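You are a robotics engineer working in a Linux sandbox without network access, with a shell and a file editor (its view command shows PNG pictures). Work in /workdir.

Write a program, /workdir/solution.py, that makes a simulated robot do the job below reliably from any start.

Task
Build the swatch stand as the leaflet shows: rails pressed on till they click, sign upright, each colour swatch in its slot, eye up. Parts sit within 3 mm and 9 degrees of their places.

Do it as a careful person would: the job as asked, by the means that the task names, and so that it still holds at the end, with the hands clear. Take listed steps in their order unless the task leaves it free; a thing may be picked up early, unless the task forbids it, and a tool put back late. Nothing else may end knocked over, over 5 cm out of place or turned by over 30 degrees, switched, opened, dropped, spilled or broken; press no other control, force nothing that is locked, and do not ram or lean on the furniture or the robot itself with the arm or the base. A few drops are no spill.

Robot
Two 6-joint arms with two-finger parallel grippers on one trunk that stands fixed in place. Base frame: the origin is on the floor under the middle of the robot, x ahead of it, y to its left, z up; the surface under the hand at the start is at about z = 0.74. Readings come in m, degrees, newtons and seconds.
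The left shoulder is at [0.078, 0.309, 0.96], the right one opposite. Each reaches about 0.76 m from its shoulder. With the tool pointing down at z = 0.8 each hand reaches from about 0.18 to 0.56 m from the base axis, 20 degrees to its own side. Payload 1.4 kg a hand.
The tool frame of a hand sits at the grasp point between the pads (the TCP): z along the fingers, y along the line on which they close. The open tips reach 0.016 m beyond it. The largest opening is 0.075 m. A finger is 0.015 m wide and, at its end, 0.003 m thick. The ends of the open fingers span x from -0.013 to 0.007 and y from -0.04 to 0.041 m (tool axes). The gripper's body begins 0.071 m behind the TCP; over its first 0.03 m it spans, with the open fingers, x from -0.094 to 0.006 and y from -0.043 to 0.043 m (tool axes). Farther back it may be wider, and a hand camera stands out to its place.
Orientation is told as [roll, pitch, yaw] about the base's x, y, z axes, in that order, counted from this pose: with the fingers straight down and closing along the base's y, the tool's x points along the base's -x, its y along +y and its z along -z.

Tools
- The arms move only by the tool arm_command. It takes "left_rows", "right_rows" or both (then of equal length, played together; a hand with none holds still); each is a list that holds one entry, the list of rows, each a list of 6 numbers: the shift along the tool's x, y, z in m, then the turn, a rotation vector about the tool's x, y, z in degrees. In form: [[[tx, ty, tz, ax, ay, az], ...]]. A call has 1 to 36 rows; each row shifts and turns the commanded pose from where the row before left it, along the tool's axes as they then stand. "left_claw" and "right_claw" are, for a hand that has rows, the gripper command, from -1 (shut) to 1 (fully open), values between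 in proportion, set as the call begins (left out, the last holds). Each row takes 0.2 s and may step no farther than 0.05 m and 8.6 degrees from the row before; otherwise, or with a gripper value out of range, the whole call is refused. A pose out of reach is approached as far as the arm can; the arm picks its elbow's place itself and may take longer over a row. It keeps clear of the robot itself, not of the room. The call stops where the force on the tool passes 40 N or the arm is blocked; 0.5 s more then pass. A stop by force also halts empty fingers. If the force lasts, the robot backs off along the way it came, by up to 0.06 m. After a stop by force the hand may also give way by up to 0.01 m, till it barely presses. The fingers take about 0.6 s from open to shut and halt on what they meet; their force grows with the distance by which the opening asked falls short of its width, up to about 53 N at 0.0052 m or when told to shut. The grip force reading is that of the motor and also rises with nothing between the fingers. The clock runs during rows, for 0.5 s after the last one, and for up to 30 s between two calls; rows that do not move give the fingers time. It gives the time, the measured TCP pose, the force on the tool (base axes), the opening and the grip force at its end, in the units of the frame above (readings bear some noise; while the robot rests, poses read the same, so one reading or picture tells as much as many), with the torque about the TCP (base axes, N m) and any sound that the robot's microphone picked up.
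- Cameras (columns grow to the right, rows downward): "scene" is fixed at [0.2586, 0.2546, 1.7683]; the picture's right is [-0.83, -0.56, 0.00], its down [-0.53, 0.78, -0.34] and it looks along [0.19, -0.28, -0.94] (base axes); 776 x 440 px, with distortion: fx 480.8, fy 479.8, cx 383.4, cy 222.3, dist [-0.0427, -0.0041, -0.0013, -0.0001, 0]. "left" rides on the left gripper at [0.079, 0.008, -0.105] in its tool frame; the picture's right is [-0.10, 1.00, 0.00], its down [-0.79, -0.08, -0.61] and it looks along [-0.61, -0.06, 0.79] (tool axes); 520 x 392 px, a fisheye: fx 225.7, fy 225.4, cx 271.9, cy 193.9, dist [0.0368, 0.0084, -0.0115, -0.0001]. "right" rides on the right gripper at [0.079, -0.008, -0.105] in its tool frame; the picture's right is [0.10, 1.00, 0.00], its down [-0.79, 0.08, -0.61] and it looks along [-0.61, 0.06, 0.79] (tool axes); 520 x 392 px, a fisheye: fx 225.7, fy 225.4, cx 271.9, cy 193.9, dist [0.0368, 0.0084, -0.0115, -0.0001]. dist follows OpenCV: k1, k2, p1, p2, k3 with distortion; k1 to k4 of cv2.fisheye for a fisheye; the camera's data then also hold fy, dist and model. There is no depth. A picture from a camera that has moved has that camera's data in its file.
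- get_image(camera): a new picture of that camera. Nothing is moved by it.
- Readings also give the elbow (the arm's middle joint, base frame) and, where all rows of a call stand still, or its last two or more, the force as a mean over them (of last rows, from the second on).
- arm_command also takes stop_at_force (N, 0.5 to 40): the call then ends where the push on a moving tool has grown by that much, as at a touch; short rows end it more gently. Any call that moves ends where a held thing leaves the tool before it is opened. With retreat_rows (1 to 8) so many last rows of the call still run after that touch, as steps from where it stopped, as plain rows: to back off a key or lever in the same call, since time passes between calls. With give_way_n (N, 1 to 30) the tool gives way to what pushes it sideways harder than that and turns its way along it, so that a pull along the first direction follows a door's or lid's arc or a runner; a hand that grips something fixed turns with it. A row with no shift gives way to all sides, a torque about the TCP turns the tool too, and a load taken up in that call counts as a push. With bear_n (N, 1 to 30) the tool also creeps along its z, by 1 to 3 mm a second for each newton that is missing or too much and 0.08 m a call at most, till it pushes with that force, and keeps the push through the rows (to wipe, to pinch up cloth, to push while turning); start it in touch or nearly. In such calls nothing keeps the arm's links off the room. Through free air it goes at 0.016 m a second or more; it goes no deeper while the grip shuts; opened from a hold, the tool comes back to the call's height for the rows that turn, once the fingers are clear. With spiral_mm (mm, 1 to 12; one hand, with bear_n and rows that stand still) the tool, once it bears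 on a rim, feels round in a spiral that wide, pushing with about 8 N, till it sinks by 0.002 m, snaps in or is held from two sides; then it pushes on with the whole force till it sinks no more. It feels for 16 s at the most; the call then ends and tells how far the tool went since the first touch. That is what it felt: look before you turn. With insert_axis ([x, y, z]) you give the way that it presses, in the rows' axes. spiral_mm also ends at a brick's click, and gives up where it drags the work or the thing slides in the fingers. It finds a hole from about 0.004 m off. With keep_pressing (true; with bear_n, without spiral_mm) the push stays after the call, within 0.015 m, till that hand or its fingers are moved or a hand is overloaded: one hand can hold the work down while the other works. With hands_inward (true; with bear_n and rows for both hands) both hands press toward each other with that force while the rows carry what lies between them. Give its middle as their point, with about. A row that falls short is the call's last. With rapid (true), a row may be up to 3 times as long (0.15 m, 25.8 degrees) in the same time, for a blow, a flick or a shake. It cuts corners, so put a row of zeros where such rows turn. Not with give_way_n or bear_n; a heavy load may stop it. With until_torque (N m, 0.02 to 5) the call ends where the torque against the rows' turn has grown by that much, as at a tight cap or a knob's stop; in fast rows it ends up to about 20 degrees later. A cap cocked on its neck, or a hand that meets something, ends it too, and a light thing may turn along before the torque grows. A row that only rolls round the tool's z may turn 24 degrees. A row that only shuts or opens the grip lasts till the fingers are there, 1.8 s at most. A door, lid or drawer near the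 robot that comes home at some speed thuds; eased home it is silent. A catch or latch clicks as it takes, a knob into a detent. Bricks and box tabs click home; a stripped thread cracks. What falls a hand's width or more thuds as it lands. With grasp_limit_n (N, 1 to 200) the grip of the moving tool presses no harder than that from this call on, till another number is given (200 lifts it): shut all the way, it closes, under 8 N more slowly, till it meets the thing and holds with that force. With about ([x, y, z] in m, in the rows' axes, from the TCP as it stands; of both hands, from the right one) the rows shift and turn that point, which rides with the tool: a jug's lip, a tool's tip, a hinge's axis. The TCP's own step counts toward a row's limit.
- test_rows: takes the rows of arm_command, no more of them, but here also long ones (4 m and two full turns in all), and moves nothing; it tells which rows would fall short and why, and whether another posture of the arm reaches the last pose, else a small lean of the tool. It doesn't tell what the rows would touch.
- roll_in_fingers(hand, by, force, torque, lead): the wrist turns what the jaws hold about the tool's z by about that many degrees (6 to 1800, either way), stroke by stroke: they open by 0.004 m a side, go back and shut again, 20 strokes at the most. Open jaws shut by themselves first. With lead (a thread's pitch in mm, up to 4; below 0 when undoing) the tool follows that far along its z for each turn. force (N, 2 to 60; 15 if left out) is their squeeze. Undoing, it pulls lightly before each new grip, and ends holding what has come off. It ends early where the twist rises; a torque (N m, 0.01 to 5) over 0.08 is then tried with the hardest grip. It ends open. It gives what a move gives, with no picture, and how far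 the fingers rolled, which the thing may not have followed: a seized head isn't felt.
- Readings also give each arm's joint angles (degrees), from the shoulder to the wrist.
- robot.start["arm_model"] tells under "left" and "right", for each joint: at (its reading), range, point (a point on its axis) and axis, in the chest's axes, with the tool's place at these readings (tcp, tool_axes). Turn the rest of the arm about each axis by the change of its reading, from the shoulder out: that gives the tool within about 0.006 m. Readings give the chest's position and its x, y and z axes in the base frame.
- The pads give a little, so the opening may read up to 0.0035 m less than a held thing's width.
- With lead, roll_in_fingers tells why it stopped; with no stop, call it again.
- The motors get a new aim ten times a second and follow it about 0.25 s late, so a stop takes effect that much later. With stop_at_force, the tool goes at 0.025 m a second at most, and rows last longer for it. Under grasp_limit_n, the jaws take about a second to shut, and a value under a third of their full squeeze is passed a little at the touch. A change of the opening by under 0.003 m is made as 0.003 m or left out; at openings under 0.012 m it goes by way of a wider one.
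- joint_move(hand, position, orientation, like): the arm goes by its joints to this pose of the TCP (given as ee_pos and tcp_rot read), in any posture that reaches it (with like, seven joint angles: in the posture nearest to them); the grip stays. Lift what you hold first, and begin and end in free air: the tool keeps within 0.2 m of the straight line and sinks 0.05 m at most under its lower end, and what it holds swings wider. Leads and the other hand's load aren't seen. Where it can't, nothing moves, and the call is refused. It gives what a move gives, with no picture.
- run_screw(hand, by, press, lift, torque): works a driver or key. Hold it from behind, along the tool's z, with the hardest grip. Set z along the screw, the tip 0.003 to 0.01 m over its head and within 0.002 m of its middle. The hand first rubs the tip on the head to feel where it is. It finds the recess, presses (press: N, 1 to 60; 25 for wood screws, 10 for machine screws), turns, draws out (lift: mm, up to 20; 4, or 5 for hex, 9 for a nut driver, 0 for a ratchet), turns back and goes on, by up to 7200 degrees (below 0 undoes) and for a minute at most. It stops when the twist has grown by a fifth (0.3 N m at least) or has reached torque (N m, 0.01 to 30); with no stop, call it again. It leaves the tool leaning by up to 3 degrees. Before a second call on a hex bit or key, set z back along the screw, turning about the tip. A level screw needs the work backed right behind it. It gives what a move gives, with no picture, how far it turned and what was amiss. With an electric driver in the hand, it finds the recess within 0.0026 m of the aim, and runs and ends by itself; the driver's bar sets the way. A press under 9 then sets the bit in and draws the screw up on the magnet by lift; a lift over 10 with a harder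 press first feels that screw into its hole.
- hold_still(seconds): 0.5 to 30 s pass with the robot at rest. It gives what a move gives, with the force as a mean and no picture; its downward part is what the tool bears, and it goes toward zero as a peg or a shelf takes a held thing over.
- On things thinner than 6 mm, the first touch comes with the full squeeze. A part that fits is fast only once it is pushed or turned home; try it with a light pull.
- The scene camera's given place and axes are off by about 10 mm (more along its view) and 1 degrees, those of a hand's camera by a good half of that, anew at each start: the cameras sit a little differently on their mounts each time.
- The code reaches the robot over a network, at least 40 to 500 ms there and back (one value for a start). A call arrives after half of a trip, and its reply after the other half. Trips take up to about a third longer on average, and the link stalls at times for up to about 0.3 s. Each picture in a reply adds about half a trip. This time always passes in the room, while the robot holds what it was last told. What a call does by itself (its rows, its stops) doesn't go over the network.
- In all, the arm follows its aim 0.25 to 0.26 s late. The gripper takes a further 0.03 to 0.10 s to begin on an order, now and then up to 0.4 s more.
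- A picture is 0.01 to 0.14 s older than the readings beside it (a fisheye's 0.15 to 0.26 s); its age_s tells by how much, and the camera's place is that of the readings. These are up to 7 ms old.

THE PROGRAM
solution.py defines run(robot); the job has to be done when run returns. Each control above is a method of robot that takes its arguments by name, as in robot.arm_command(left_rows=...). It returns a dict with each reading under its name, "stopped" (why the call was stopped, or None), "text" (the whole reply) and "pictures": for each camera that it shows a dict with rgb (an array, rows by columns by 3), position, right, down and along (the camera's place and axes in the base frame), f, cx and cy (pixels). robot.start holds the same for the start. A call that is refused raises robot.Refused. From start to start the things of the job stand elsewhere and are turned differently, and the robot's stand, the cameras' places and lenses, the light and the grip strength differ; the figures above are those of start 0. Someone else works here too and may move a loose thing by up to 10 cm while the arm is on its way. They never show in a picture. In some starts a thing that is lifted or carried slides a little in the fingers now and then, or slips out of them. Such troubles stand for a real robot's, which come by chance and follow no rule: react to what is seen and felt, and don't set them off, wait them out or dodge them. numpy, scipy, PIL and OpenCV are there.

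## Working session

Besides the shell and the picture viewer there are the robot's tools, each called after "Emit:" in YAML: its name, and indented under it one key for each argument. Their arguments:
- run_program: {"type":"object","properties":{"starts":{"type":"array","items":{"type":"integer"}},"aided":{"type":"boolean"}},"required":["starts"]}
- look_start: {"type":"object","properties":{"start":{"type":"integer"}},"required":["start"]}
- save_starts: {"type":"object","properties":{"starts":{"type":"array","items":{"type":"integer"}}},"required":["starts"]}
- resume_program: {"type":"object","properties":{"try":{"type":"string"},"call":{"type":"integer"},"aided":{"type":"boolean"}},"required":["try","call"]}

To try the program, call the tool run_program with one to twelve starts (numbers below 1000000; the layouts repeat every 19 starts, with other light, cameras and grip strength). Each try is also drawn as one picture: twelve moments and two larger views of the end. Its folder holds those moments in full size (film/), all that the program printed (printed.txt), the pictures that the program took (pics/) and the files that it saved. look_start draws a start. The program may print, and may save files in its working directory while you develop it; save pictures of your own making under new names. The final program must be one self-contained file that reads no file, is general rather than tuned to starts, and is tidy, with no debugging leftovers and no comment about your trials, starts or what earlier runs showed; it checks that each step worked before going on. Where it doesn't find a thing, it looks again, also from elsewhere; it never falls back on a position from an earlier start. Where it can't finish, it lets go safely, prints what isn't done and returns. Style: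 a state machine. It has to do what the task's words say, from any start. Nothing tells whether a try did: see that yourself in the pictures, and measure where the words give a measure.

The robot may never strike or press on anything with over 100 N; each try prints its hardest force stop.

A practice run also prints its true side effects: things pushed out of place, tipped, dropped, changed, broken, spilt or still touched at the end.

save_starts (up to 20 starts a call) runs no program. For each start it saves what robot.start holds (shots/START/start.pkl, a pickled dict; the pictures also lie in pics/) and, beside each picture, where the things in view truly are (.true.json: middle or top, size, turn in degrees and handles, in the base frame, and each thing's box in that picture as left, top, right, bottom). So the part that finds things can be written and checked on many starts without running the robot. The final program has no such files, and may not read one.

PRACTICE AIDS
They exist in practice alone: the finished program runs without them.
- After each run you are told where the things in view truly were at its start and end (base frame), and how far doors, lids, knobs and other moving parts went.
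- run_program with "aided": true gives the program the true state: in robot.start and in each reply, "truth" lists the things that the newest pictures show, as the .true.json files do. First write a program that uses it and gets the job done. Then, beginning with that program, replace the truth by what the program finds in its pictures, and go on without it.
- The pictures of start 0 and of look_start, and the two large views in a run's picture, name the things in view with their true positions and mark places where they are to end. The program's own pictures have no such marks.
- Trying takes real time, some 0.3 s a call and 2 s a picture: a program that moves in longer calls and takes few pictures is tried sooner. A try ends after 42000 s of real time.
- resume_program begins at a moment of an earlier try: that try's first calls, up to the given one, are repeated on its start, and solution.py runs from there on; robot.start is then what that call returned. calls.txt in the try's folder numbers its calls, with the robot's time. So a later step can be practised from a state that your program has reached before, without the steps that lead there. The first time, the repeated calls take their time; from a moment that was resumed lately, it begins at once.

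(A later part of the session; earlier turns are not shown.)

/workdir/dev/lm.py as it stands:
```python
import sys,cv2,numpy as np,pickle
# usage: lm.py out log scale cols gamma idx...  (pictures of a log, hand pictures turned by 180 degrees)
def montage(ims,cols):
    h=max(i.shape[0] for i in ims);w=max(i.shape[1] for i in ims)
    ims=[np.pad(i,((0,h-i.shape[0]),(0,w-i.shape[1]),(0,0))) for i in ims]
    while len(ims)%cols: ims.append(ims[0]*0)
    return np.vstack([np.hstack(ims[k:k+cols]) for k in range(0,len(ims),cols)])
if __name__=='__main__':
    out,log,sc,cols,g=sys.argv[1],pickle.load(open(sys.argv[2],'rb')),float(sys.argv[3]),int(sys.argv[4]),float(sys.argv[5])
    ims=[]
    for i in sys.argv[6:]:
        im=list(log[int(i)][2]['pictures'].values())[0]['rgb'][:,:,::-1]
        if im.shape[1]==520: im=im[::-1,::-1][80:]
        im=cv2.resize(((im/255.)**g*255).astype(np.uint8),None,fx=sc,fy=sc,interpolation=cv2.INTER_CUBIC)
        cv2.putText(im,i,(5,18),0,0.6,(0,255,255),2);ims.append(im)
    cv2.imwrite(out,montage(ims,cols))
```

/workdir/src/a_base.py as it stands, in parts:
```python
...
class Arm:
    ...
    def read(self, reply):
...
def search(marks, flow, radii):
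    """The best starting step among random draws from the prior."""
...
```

Emit:
run_program:
  starts: [0,3,4,17]

```text
start 0: the program ran to its end; ended at 721 s after 453 calls; force stops 0; side effects: sw white is still touched; picture: runs/018_start0/film.png
truly, at the start (base frame, m): swatch stand plinth middle [0.468, 0.013, 0.753], turned -165.0 degrees; colour swatch middle [0.435, -0.375, 0.769], turned -90.0 degrees; colour swatch middle [0.504, 0.371, 0.769], turned -93.0 degrees; colour swatch middle [0.496, 0.232, 0.769], turned -93.0 degrees; colour swatch middle [0.495, -0.235, 0.769], turned -90.0 degrees; colour swatch middle [0.435, -0.235, 0.769], turned -90.0 degrees; colour swatch middle [0.5, 0.302, 0.769], turned -93.0 degrees; colour swatch middle [0.44, 0.305, 0.769], turned -93.0 degrees; colour swatch middle [0.444, 0.375, 0.769], turned -93.0 degrees; colour swatch middle [0.495, -0.305, 0.769], turned -90.0 degrees; colour swatch middle [0.437, 0.235, 0.769], turned -93.0 degrees; colour swatch middle [0.435, -0.305, 0.769], turned -90.0 degrees; colour swatch middle [0.495, -0.375, 0.769], turned -90.0 degrees; header sign middle [0.62, -0.305, 0.808], turned -90.0 degrees; low rail middle [0.56, 0.298, 0.752], turned -93.0 degrees; middle rail middle [0.555, -0.305, 0.76], turned -90.0 degrees
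truly, at the end (base frame, m): swatch stand plinth middle [0.37, -0.003, 0.753], turned -179.0 degrees; colour swatch middle [0.435, -0.375, 0.769], turned -90.0 degrees; colour swatch middle [0.504, 0.371, 0.769], turned -93.0 degrees; colour swatch middle [0.497, 0.232, 0.769], turned -93.0 degrees; colour swatch middle [0.495, -0.235, 0.769], turned -90.0 degrees; colour swatch middle [0.435, -0.235, 0.769], turned -90.0 degrees; colour swatch middle [0.5, 0.302, 0.769], turned -93.0 degrees; colour swatch middle [0.44, 0.305, 0.769], turned -93.0 degrees; colour swatch middle [0.444, 0.375, 0.769], turned -93.0 degrees; colour swatch middle [0.438, -0.036, 0.825], turned 180.0 degrees; colour swatch middle [0.437, 0.235, 0.769], turned -93.0 degrees; colour swatch middle [0.435, -0.305, 0.769], turned -90.0 degrees; colour swatch middle [0.495, -0.375, 0.769], turned -90.0 degrees; header sign middle [0.62, -0.305, 0.808], turned -90.0 degrees; low rail middle [0.37, 0.059, 0.761], turned -179.0 degrees; middle rail middle [0.37, 0.011, 0.769], turned 1.0 degrees

start 3: the program ran to its end; ended at 763 s after 413 calls; force stops 2, the hardest at 60 N; side effects: none; picture: runs/018_start3/film.png
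truly, at the start (base frame, m): swatch stand plinth middle [0.523, 0.069, 0.753], turned 37.0 degrees; colour swatch middle [0.435, -0.325, 0.769], turned -90.0 degrees; colour swatch middle [0.495, 0.425, 0.769], turned -90.0 degrees; colour swatch middle [0.495, 0.285, 0.769], turned -90.0 degrees; colour swatch middle [0.495, -0.185, 0.769], turned -90.0 degrees; colour swatch middle [0.435, -0.185, 0.769], turned -90.0 degrees; colour swatch middle [0.495, 0.355, 0.769], turned -90.0 degrees; colour swatch middle [0.435, 0.355, 0.769], turned -90.0 degrees; colour swatch middle [0.435, 0.425, 0.769], turned -90.0 degrees; colour swatch middle [0.495, -0.255, 0.769], turned -90.0 degrees; colour swatch middle [0.435, 0.285, 0.769], turned -90.0 degrees; colour swatch middle [0.435, -0.255, 0.769], turned -90.0 degrees; colour swatch middle [0.495, -0.325, 0.769], turned -90.0 degrees; header sign middle [0.62, -0.255, 0.808], turned -90.0 degrees; low rail middle [0.513, 0.376, 0.752], turned 90.0 degrees; middle rail middle [0.555, -0.255, 0.76], turned -90.0 degrees
truly, at the end (base frame, m): swatch stand plinth middle [0.375, 0.012, 0.753], turned -178.0 degrees; colour swatch middle [0.435, -0.325, 0.769], turned -90.0 degrees; colour swatch middle [0.495, 0.425, 0.769], turned -90.0 degrees; colour swatch middle [0.495, 0.285, 0.769], turned -90.0 degrees; colour swatch middle [0.495, -0.185, 0.769], turned -90.0 degrees; colour swatch middle [0.435, -0.185, 0.769], turned -90.0 degrees; colour swatch middle [0.495, 0.355, 0.769], turned -90.0 degrees; colour swatch middle [0.435, 0.355, 0.769], turned -90.0 degrees; colour swatch middle [0.435, 0.425, 0.769], turned -90.0 degrees; colour swatch middle [0.532, 0.02, 0.755], turned 12.0 degrees; colour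 swatch middle [0.435, 0.285, 0.769], turned -90.0 degrees; colour swatch middle [0.435, -0.255, 0.769], turned -90.0 degrees; colour swatch middle [0.495, -0.325, 0.769], turned -90.0 degrees; header sign middle [0.62, -0.255, 0.808], turned -90.0 degrees; low rail middle [0.373, 0.074, 0.761], turned 2.0 degrees; middle rail middle [0.375, 0.026, 0.769], turned -178.0 degrees

start 4: the program ran to its end; ended at 445 s after 244 calls; force stops 0; side effects: none; picture: runs/018_start4/film.png
truly, at the start (base frame, m): swatch stand plinth middle [0.569, 0.092, 0.753], turned 69.0 degrees; colour swatch middle [0.485, -0.275, 0.769], turned -90.0 degrees; colour swatch middle [0.562, 0.453, 0.769], turned -90.0 degrees; colour swatch middle [0.563, 0.313, 0.769], turned -90.0 degrees; colour swatch middle [0.545, -0.135, 0.769], turned -90.0 degrees; colour swatch middle [0.485, -0.135, 0.769], turned -90.0 degrees; colour swatch middle [0.563, 0.383, 0.769], turned -90.0 degrees; colour swatch middle [0.503, 0.382, 0.769], turned -90.0 degrees; colour swatch middle [0.502, 0.452, 0.769], turned -90.0 degrees; colour swatch middle [0.545, -0.205, 0.769], turned -90.0 degrees; colour swatch middle [0.503, 0.312, 0.769], turned -90.0 degrees; colour swatch middle [0.485, -0.205, 0.769], turned -90.0 degrees; colour swatch middle [0.545, -0.275, 0.769], turned -90.0 degrees; header sign middle [0.67, -0.205, 0.808], turned -90.0 degrees; low rail middle [0.623, 0.383, 0.752], turned -90.0 degrees; middle rail middle [0.615, -0.215, 0.755], turned 77.0 degrees
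truly, at the end (base frame, m): swatch stand plinth middle [0.372, 0.051, 0.753], turned -179.0 degrees; colour swatch middle [0.485, -0.275, 0.769], turned -90.0 degrees; colour swatch middle [0.562, 0.453, 0.769], turned -90.0 degrees; colour swatch middle [0.563, 0.313, 0.769], turned -90.0 degrees; colour swatch middle [0.545, -0.135, 0.769], turned -90.0 degrees; colour swatch middle [0.485, -0.135, 0.769], turned -90.0 degrees; colour swatch middle [0.563, 0.383, 0.769], turned -90.0 degrees; colour swatch middle [0.503, 0.382, 0.769], turned -90.0 degrees; colour swatch middle [0.502, 0.452, 0.769], turned -90.0 degrees; colour swatch middle [0.545, -0.205, 0.769], turned -90.0 degrees; colour swatch middle [0.503, 0.312, 0.769], turned -90.0 degrees; colour swatch middle [0.485, -0.205, 0.769], turned -90.0 degrees; colour swatch middle [0.545, -0.275, 0.769], turned -90.0 degrees; header sign middle [0.67, -0.205, 0.808], turned -90.0 degrees; low rail middle [0.371, 0.113, 0.761], turned -179.0 degrees; middle rail middle [0.639, -0.22, 0.755], turned 86.0 degrees

start 17: the program ran to its end; ended at 523 s after 365 calls; force stops 0; side effects: none; picture: runs/018_start17/film.png
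truly, at the start (base frame, m): swatch stand plinth middle [0.454, 0.006, 0.753], turned -80.0 degrees; colour swatch middle [0.435, -0.375, 0.769], turned -90.0 degrees; colour swatch middle [0.504, 0.366, 0.769], turned -91.0 degrees; colour swatch middle [0.501, 0.226, 0.769], turned -91.0 degrees; colour swatch middle [0.495, -0.235, 0.769], turned -90.0 degrees; colour swatch middle [0.435, -0.235, 0.769], turned -90.0 degrees; colour swatch middle [0.502, 0.296, 0.769], turned -91.0 degrees; colour swatch middle [0.442, 0.297, 0.769], turned -91.0 degrees; colour swatch middle [0.444, 0.367, 0.769], turned -91.0 degrees; colour swatch middle [0.495, -0.305, 0.769], turned -90.0 degrees; colour swatch middle [0.441, 0.227, 0.769], turned -91.0 degrees; colour swatch middle [0.435, -0.305, 0.769], turned -90.0 degrees; colour swatch middle [0.495, -0.375, 0.769], turned -90.0 degrees; header sign middle [0.62, -0.305, 0.808], turned -90.0 degrees; low rail middle [0.562, 0.295, 0.752], turned -91.0 degrees; middle rail middle [0.524, -0.301, 0.755], turned 92.0 degrees
truly, at the end (base frame, m): swatch stand plinth middle [0.379, 0.002, 0.753], turned -178.0 degrees; colour swatch middle [0.435, -0.376, 0.769], turned -90.0 degrees; colour swatch middle [0.504, 0.366, 0.769], turned -91.0 degrees; colour swatch middle [0.501, 0.226, 0.769], turned -91.0 degrees; colour swatch middle [0.494, -0.235, 0.769], turned -90.0 degrees; colour swatch middle [0.434, -0.236, 0.769], turned -90.0 degrees; colour swatch middle [0.502, 0.296, 0.769], turned -91.0 degrees; colour swatch middle [0.442, 0.297, 0.769], turned -91.0 degrees; colour swatch middle [0.444, 0.367, 0.769], turned -91.0 degrees; colour swatch middle [0.416, -0.012, 0.768], turned -1.0 degrees; colour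 swatch middle [0.441, 0.227, 0.769], turned -91.0 degrees; colour swatch middle [0.435, -0.306, 0.769], turned -90.0 degrees; colour swatch middle [0.495, -0.375, 0.769], turned -90.0 degrees; header sign middle [0.62, -0.305, 0.808], turned -90.0 degrees; low rail middle [0.377, 0.064, 0.761], turned -178.0 degrees; middle rail middle [0.379, 0.016, 0.769], turned -178.0 degrees
```

```bash
cd /workdir; cat > dev/sm.py <<'E'
"""sm.py run [v]: one line per part"""
import sys,glob,re
for d in sorted(glob.glob(f'/workdir/runs/{sys.argv[1]}*')):
    L=open(d+'/say.txt').read().split('\n');print('**',d.split('/')[-1]);line='';n=0;cur=None
    for l in L:
        if l.startswith('=='): n=l.split()[1];st=l.split()[2]
        if '# grasp' in l:
            w=l.split();line+=f"\n {n} {w[2][:4]}{'R' if w[3]=='rail' else ''} {[x for x in w if x in('left','right')][0][0]}"
        elif '# off' in l: line+='.'
        elif '# in ' in l: line+=' in'+''.join(f' {x}' for x in re.findall(r'-?[\d.]+',l)[:3])
        elif '# felt' in l: line+=' f'+re.findall(r'-?[\d.]+',l)[4]
        elif '# left' in l: line+=' |'+' '.join(re.findall(r'-?[\d.]+',l))
        elif 'heard' in l: line+=' <'+re.search(r"heard: ([^']*)",l)[1]+'>'
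        elif 'TROUBLE' in l: line+=f' !{n} {st}: '+l.split('TROUBLE ')[1]+'!'
        elif 'stopped' in l: line+=' STOP@'+l.split()[0]
        elif 'Error' in l or l.startswith('end'): line+='\n'+l
    print(line)
E
python3 dev/sm.py 018
```

```text
** 018_start0

 69 lowR l.... in 0.2 0.4 1.9 <snap> |0.66 0. -0.1 0. 0.1 -0. 0.
 129 middR r.... in 0.2 0.4 1.7 <snap> |0.75 0. -0. 0.1 -0.1 0. -0.
 187 highR l.... in 0.6 -0.8 9.1 f1.8 <snap> |0.68 0. 0.1 0. 0. -0. 0.
 263 whit r... in -1.1 -0.2 11.2 f2.1 |0.0 0. 0. 0. 0. 0. 0. !311 check: the white swatch is not in its place!
 319 whit l.... in -0.5 -1.3 12.6 f12.6 f12.6 f12.5 f12.4 f12.3 f12.6 f12.7 f12.6 f12.2 !363 feel: the white swatch does not go in!.... in -1.5 0.5 13.9 f13.8 f13.7 f14. f13.8 f13.6 f13.7 f14.1 f14.3 f13.7 !406 feel: the white swatch does not go in!.... in 1.9 -1.9 15. f15.1 f15. f15.1 f15. f15. f15.3 f15.3 f14.9 f15.1 !444 feel: the white swatch does not go in!
end 453 t 720.4 cpu 40.28 plinth [374.5  -7.3 740.4] 179.94
** 018_start17

 88 lowR l... in 0. 1. 2.4 <snap> |0.72 0. -0.1 0.1 0.1 -0. 0.
 142 middR r. in 0.5 1.1 2.4 <snap> |0.79 0. 0.1 0.1 0. -0. 0.
 218 highR l.. in -0. 0.6 2.6 <snap> |0.77 0. 0.1 0.2 0.1 -0. 0.
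 270 whit r.... in 5.6 1.5 9.1 f9. f9.1 f9.1 f8.9 f8.9 f9.4 f9.3 f9. f9.2 !315 feel: the white swatch does not go in!.. in -0.5 0.1 17.8 f17.2 f17.3 f17.3 f17.3 f17.2 f17.1 f-4.7 |0.0 0. 0. 0. 0. 0. 0. !344 check: the white swatch is not in its place!
 347 whit l !347 pick: the white swatch is not between the fingers!
 358 whit l !358 pick: the white swatch is not between the fingers!
end 365 t 522.7 cpu 36.94 plinth [373.1   4.8 740.6] -177.46
** 018_start3

 105 lowR l
 132 lowR l. in 0.3 0.3 3.6 <snap> |0.59 0.1 -0.1 0.1 0.1 -0. 0.
 177 middR r. in 0.4 -0.7 2.5 <snap> |0.66 0. -0.1 0.2 -0.4 -0. 0.
 212 highR l.... in -1.1 0.8 9.6 f2.1 <snap> |0.57 0.1 0.1 0.1 -0. -0.1 0.1
 260 whit r.... in -1. -0.2 17.3 f17.3 f17.4 f17.1 f17.3 f17.2 f17. f17.1 f17. f17.1 !290 feel: the white swatch does not go in!. in -1. -0.5 17.8 f17.9 f17.9 f17.9 f17.8 f17.8 f17.6 f17.7 f17.5 f17.3 !322 feel: the white swatch does not go in!.... in 0.7 -1.3 20.2 f20.9 f20.6 f20.2 f19.8 f19.7 f19.4 f19.4 f19.3 f19.3 !361 feel: the white swatch does not go in!.... STOP@400 in -6.9 1.3 40.5 STOP@401 f39.1 STOP@402 f37.5 STOP@403 f-15.2 |0.0 0. 0. 0. 0. 0. 0. !406 check: the white swatch is not in its place!
end 413 t 762.7 cpu 73.56 plinth [370.2   5.5 740.7] -178.58
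** 018_start4

 135 lowR l. in -0.3 -0.5 1.2 <snap> |0.88 0. -0.1 0.1 0.3 -0. 0.
 185 middR r !185 pick: the middle rail is not between the fingers!
 209 middR r !242 pick: there is no way to take the middle rail! !243 pick: there is no way to take the middle rail! !244 pick: there is no way to take the middle rail!
end 244 t 445.1 cpu 45.34 plinth [368.7  48.8 739.8] -179.53
```

```bash
cd /workdir; awk '/^== 263/,/^== 319/' runs/018_start0/say.txt | cut -c1-140 | grep -v 'plinth\|tray' | head -70
```

```text
== 263 pick t 382.6 cpu 30.92
  # grasp white swatch 0.5 right 20 [  0.  14. 180.  20.   0.   8.]
   264 l to [330. 340. 930.] err [2.4 0.6 2.7] [-0.1 -0.5 -0. ] F [2. 0. 0.] op 35.4
   265 r to [ 496.4 -313.4  853.8] err [ 1.1 -0.2  1.9] [-0.   0.1  0. ] F [-3.  1. -1.] op 20.5
   267 r play  [ 497.4 -313.6  855.8] F [-2.5, 0.4, -0.1] op 20.5  
   269 r play  [ 497.5 -313.6  855.8] F [-2.5, -0.6, -0.4] op 20.5  
   271 r play  [ 497.6 -313.5  855.8] F [-3.8, 0.4, -0.4] op 20.5  
   see 271 white swatch 0.37 FAIL 33 d [0. 0. 0.] [0. 0. 0.]
   272 r to [ 496.3 -313.5  818.8] err [-2.7  0.3 -0.1] [0.1 0.3 0.5] F [1. 0. 1.] op 20.5
   274 r play  [ 493.5 -313.2  818.6] F [0.5, 0.8, 0.1] op 20.5  
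   276 r play  [ 493.5 -313.2  818.5] F [0.0, -0.2, 0.8] op 20.5  
   278 r play  [ 493.4 -313.3  818.5] F [0.2, 0.6, -0.5] op 20.5  
   see 278 white swatch 0.18 FAIL 42 d [0. 0. 0.] [0. 0. 0.]
   279 r to [ 496.1 -313.8  818.8] err [ 0.6 -1.9 -0.7] [-0.  -0.2 -0.1] F [-3.  0.  1.] op 20.5
   280 r to [ 496.1 -313.8  793.8] err [ 1.  -0.1 -0.6] [-0.   0.  -0.1] F [1. 0. 1.] op 20.5
   282 r play  [ 497.  -313.9  793. ] F [-0.4, 0.0, 0.5] op 20.5  
   284 r play  [ 497.  -313.9  793. ] F [0.4, -0.5, 0.2] op 20.5  
   286 r play  [ 496.8 -313.9  792.9] F [-1.0, -0.2, -0.3] op 20.5  
   see 286 white swatch 0.28 FAIL 45 d [0. 0. 0.] [0. 0. 0.]
   287 r to [ 496.  -313.9  793.8] err [ 1.2 -0.6 -0.4] [ 0.2 -0.  -0.1] F [ 1.  1. -0.] op 20.5
   288 r play  [ 496.8 -315.3  793.3] F [0.7, 0.0, 0.5] op 3.1  
   289 r to [ 496.8 -315.3  811.3] err [ 0.9 -0.3 -1.4] [0.  0.1 0. ] F [ 0.  0. -1.] op 3.1
   290 r to [ 496.8 -315.3  858.3] err [-0.7 -1.  -1.6] [0.  0.2 0.1] F [-0. -0. -2.] op 3.1
   292 r play  [ 496.2 -316.3  856.8] F [-0.5, -0.7, -1.7] op 3.1  
   294 r play  [ 496.2 -316.3  857. ] F [-0.1, 0.1, -1.6] op 3.1  
   296 r play  [ 496.3 -316.3  857.1] F [0.4, 0.8, -1.1] op 3.1  
   see 296 white swatch 0.26 FAIL 29 d [0. 0. 0.] [0. 0. 0.]
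   see 296 white swatch 0.18 FAIL 29 d [0. 0. 0.] [0. 0. 0.]
   see 296 white swatch 0.0 FAIL 29 d [0. 0. 0.] [0. 0. 0.]
== 296 carry t 424.8 cpu 32.1
   297 r to [431.4 -41.4 906.4] err [-0.6  2.3  2.3] [ 0.4 -0.6  0.3] F [1. 1. 0.] op 3.1
   see 298 white swatch 0.77 OK 27 d [0.8 0.1 0.8] [0.1 0.  0.3]
   299 r to [430.7 -41.6 865.7] err [-3.4 -0.7 -3.9] [-0.1  0.5 -0. ] F [ 1.  2. -0.] op 3.1
   see 300 white swatch 0.8 OK 19 d [ 0.3 -0.   0.2] [-0. -0. -0.]
== 300 insert t 435.1 cpu 32.58
   301 r to [430.5 -41.8 853.6] err [-1.  -1.   0.7] [ 0.   0.2 -0.1] F [0. 0. 1.] op 3.1
   see 302 white swatch 0.59 OK 23 d [-0.   0.1  0.2] [0.2 0.1 0. ]
   see 302 white swatch 0.76 OK 16 d [2.1 0.4 2.3] [ 0.5 -0.4 -0.2]
  # off [-1.1  0.5 16.2 -0.6  0.3 -0.4]
   303 r to [428.7 -41.8 851.3] err [-0.  -0.2  1.5] [ 0.3 -0.2 -0.2] F [-0. -2. -0.] op 3.1
   see 304 white swatch 0.57 OK 23 d [-0.4 -0.  -0.2] [ 0.   0.8 -0.2]
   see 304 white swatch 0.56 OK 26 d [-1.8 -0.  -1.8] [ 0.2  2.  -0.4]
   see 304 white swatch 0.6 OK 24 d [-1.1  0.  -0.4] [ 0.1  3.4 -0.4]
  # off [ 0.   0.7 14.3 -0.2 -0.5 -0.5]
   305 r to [428.5 -41.7 851.5] err [0.8 0.1 0.1] [0.1 0.1 0.1] F [2. 2. 0.] op 3.1
   see 306 white swatch 0.68 OK 15 d [ 0.2 -0.1 -0.4] [-0.1 -0.2  0. ]
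   see 306 white swatch 0.69 OK 16 d [-2.  -0.3 -2.6] [-0.1  1.1 -0.1]
   see 306 white swatch 0.69 OK 16 d [-2.4 -0.3 -2.5] [-0.2  1.8 -0.3]
  # off [-0.9 -0.1 12.4  0.   0.1  0.1]
   307 r to [428.4 -41.8 838.9] err [ 0.9  0.3 11.2] [-0.  -0.2  0.3] F [2. 1. 8.] op 3.1
  # in [-1.1 -0.2 11.2  0.   0.2  0.3]
== 307 feel t 444.2 cpu 33.39
   308 r to [428.5 -41.8 848.9] err [ 2.   1.2 -7.9] [-0.  -0.3 -0.3] F [4. 2. 2.] op 3.1
  # felt (0, 0) [-2.3 -1.2  2.1  0.   0.3 -0.3]
== 308 release t 449.1 cpu 33.41
   309 r to [430.5 -40.6 838.8] err [0.8 0.8 2. ] [-0.2 -0.5 -0.1] F [1. 0. 2.] op 3.1
  # let go [-3.5 -1.8  2.1  0.2  0.8 -0.3]
   310 r play  [430.1 -39.6 835.7] F [1.5, 1.1, 0.1] op 18.0  
   311 r to [430.1 -39.6 880.7] err [0.3 1.3 0.7] [ 0.1 -0.1  0.2] F [ 0.  0. -1.] op 18.0
== 311 check t 453.6 cpu 33.43
   312 r to [420.4 -27.3 926.1] err [ 0.7  0.9 -0.4] [-0.1 -0.2  0.2] F [-1. -2. -0.] op 18.0
   314 r play  [421.1 -26.3 925.7] F [-2.5, -2.4, -0.9] op 18.0  
   316 r play  [421.1 -26.3 925.7] F [-1.5, -2.2, -0.8] op 18.0  
   318 r play  [421.1 -26.3 925.7] F [-1.3, -1.7, 0.4] op 18.0  
   see 318 white swatch 0.34 FAIL 38 d [0. 0. 0.] [0. 0. 0.]
  # left 0.0 [0. 0. 0. 0. 0. 0.]
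  # TROUBLE the white swatch is not in its place
== 318 recover t 462.6 cpu 33.68
   319 r to [405.3 -38.8 975.7] err [-1.6 -1.9 -1.2] [ 0.2 -0.1  0.1] F [ 1. -1. -1.] op 18.0
== 319 pick t 464.5 cpu 33.68
```

```bash
cd /workdir; python3 dev/pv.py 018_start0 3 6 205,80,305,250 277 285 295 298 306 150,20,330,190 317 018_start3 205,80,305,250 $(grep 'see.*white' runs/018_start3/say.txt | awk '{print $2}' | uniq | sed -n '4p;5p;7p' | tr '\n' ' ') 018_start17 $(grep 'see.*white' runs/018_start17/say.txt | awk '{print $2}' | uniq | sed -n '6p;9p' | tr '\n' ' ') 2>&1 | tail -3
```

```text
(no output)
```

View /workdir/v/a.png

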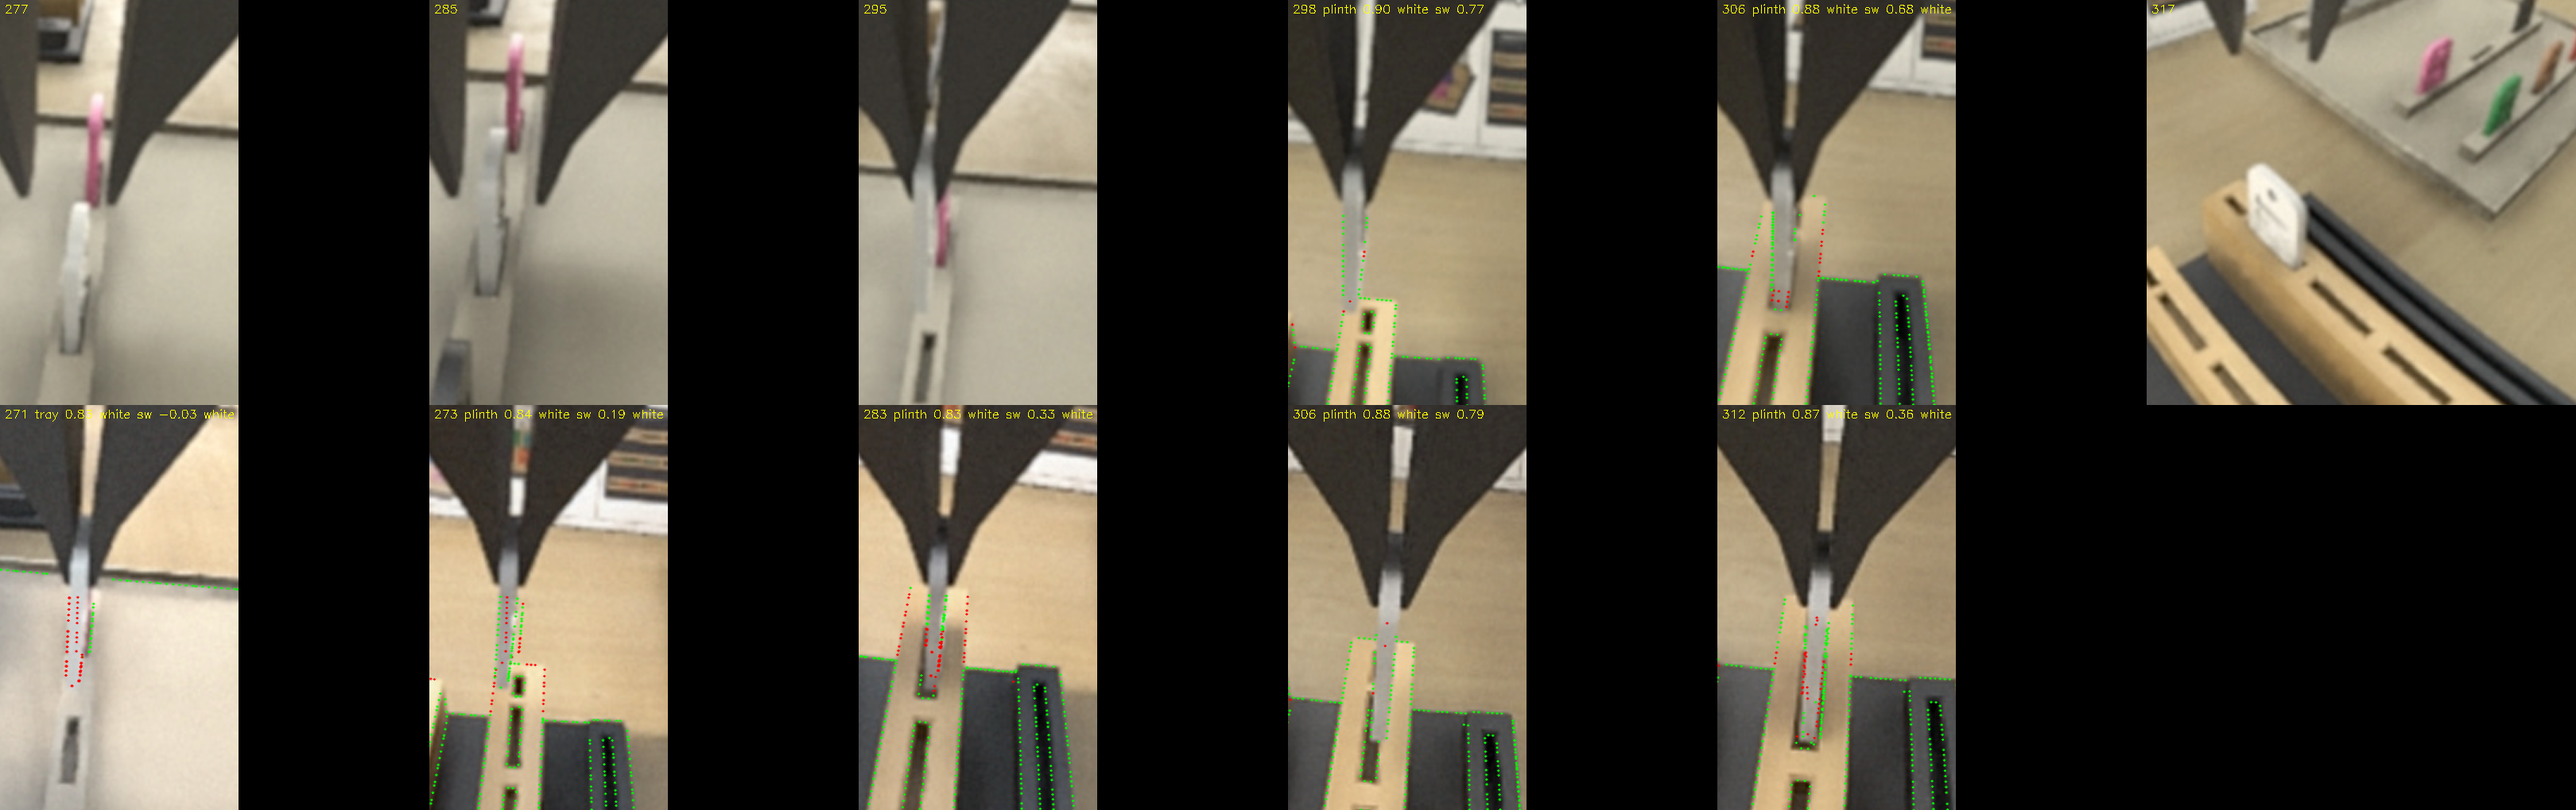

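```bash
cd /workdir; awk '/^== 185/,/^== 243/' runs/018_start4/say.txt | cut -c1-140 | grep -v 'tray\|r play  \[.*op 4[28]' | head -60
```

```text
== 185 pick t 347.2 cpu 26.96
  # grasp middle rail 53.06 right 42 [55.   6.2  0.  20.  21.   0.6]
   186 l to [330. 340. 930.] err [0.2 0.9 2.2] [0.  0.1 0. ] F [ 0.  0. -1.] op 36.3
   187 r to [ 576.8 -261.2  829. ] err [ 3.6 -0.1  1.1] [ 0.3 -0.5 -0.3] F [-3. -1. -0.] op 42.1
   see 193 middle rail 0.88 OK 129 d [-0.3  0.2  0. ] [-0.1 -0.   0. ]
   194 r to [ 589.3 -263.5  796.4] err [-1.1 -1.6 -0.8] [-0.3  0.  -0.2] F [-2.  1.  1.] op 42.1
   see 200 middle rail 0.87 OK 129 d [-0.2  0.3 -0.1] [-0.   0.1  0. ]
   201 r to [ 598.  -265.4  773.1] err [0.4 0.6 0.5] [-0.1  0.3  0.2] F [-2.  0.  0.] op 42.1
   see 207 middle rail 0.81 OK 129 d [-0.2  0.3 -0.1] [-0.   0.   0.1]
   208 r play  [ 602.  -264.9  780.6] F [-2.7, 0.0, 2.1] op 0.0  
  # TROUBLE the middle rail is not between the fingers
== 208 recover t 386.4 cpu 30.26
   209 r to [ 602.  -264.9  830.6] err [-3.7 -0.2 -4. ] [-0.   0.3  0.1] F [-0.  0. -1.] op 0.0
== 209 pick t 388.3 cpu 30.27
  # grasp middle rail 50.02 right 42 [55.   6.2  0.  20.  21.   0.8]
   210 r to [ 576.9 -260.5  829.1] err [ 1.7 -1.  -2. ] [-0.  -0.2 -0.3] F [6. 0. 0.] op 42.1
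   see 216 middle rail 0.0 FAIL 131 d [0. 0. 0.] [0. 0. 0.]
   see 216 middle rail 0.02 FAIL 131 d [0. 0. 0.] [0. 0. 0.]
   see 216 middle rail 0.85 OK 29 d [12.7 -3.9  0. ] [-0.  -0.   5.1]
   217 r to [ 606.6 -267.8  796.5] err [1.6 1.  5. ] [-0.1 -0.7 -0.1] F [-2. -0.  2.] op 42.1
   see 223 middle rail 0.83 OK 26 d [ 0.1  0.2 -0. ] [ 0.   0.  -0.1]
   224 r to [ 606.6 -267.7  796.5] err [-1.1 -1.4  0.5] [ 0.1  0.1 -0.2] F [-2. -0.  1.] op 42.1
   225 r to [ 615.5 -268.9  773.1] err [0.2 1.  1.5] [ 0.3 -0.2  0.1] F [-2. -0.  0.] op 42.1
   see 231 middle rail 0.62 OK 32 d [-0.1 -0.1 -0.1] [-0.  0. -0.]
   see 231 middle rail 0.63 OK 33 d [-0.2 -0.2  0. ] [ 0.  0. -0.]
   see 231 middle rail 0.63 OK 34 d [-0.2 -0.3  0. ] [0. 0. 0.]
   232 r to [ 615.  -269.1  773.2] err [-0.  -0.7  0.5] [-0.   0.  -0.6] F [-2. -0. -0.] op 42.1
   233 r play  [ 614.9 -269.9  773.5] F [-2.1, -0.3, 0.0] op 33.1  
== 233 pull_free t 421.6 cpu 33.71
   234 r to [ 642.6 -274.1  773.5] err [-16.5   1.7   1.2] [-1.   4.6  2.3] F [-6.  0.  4.] op 33.1
   235 r play  [ 634.7 -272.9  776.6] F [-4.6, 0.0, 2.0] op 46.0  
   236 r to [ 634.7 -272.9  826.6] err [-1.9 -0.9 -6.5] [-0.2  0.5  0.3] F [ 1.  0. -0.] op 46.0
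   238 r play  [ 632.8 -273.9  820.3] F [0.9, 0.0, -0.5] op 46.0  
   240 r play  [ 632.9 -273.9  820.4] F [1.4, 1.3, -2.3] op 46.0  
   242 r play  [ 633.  -273.9  820.5] F [1.6, 0.2, -0.6] op 46.0  
   see 242 middle rail 0.73 OK 56 d [ 3.8  6.2 -0. ] [ 0.  -0.   1.6]
== 242 pick t 433.5 cpu 34.0
  # TROUBLE there is no way to take the middle rail
== 242 recover t 433.5 cpu 37.75
   243 r to [ 632.5 -274.1  870.4] err [-0.8 -0.5 -1.6] [-0.1  0.1 -0.1] F [-2. -0. -0.] op 46.0
== 243 pick t 439.4 cpu 37.76
```

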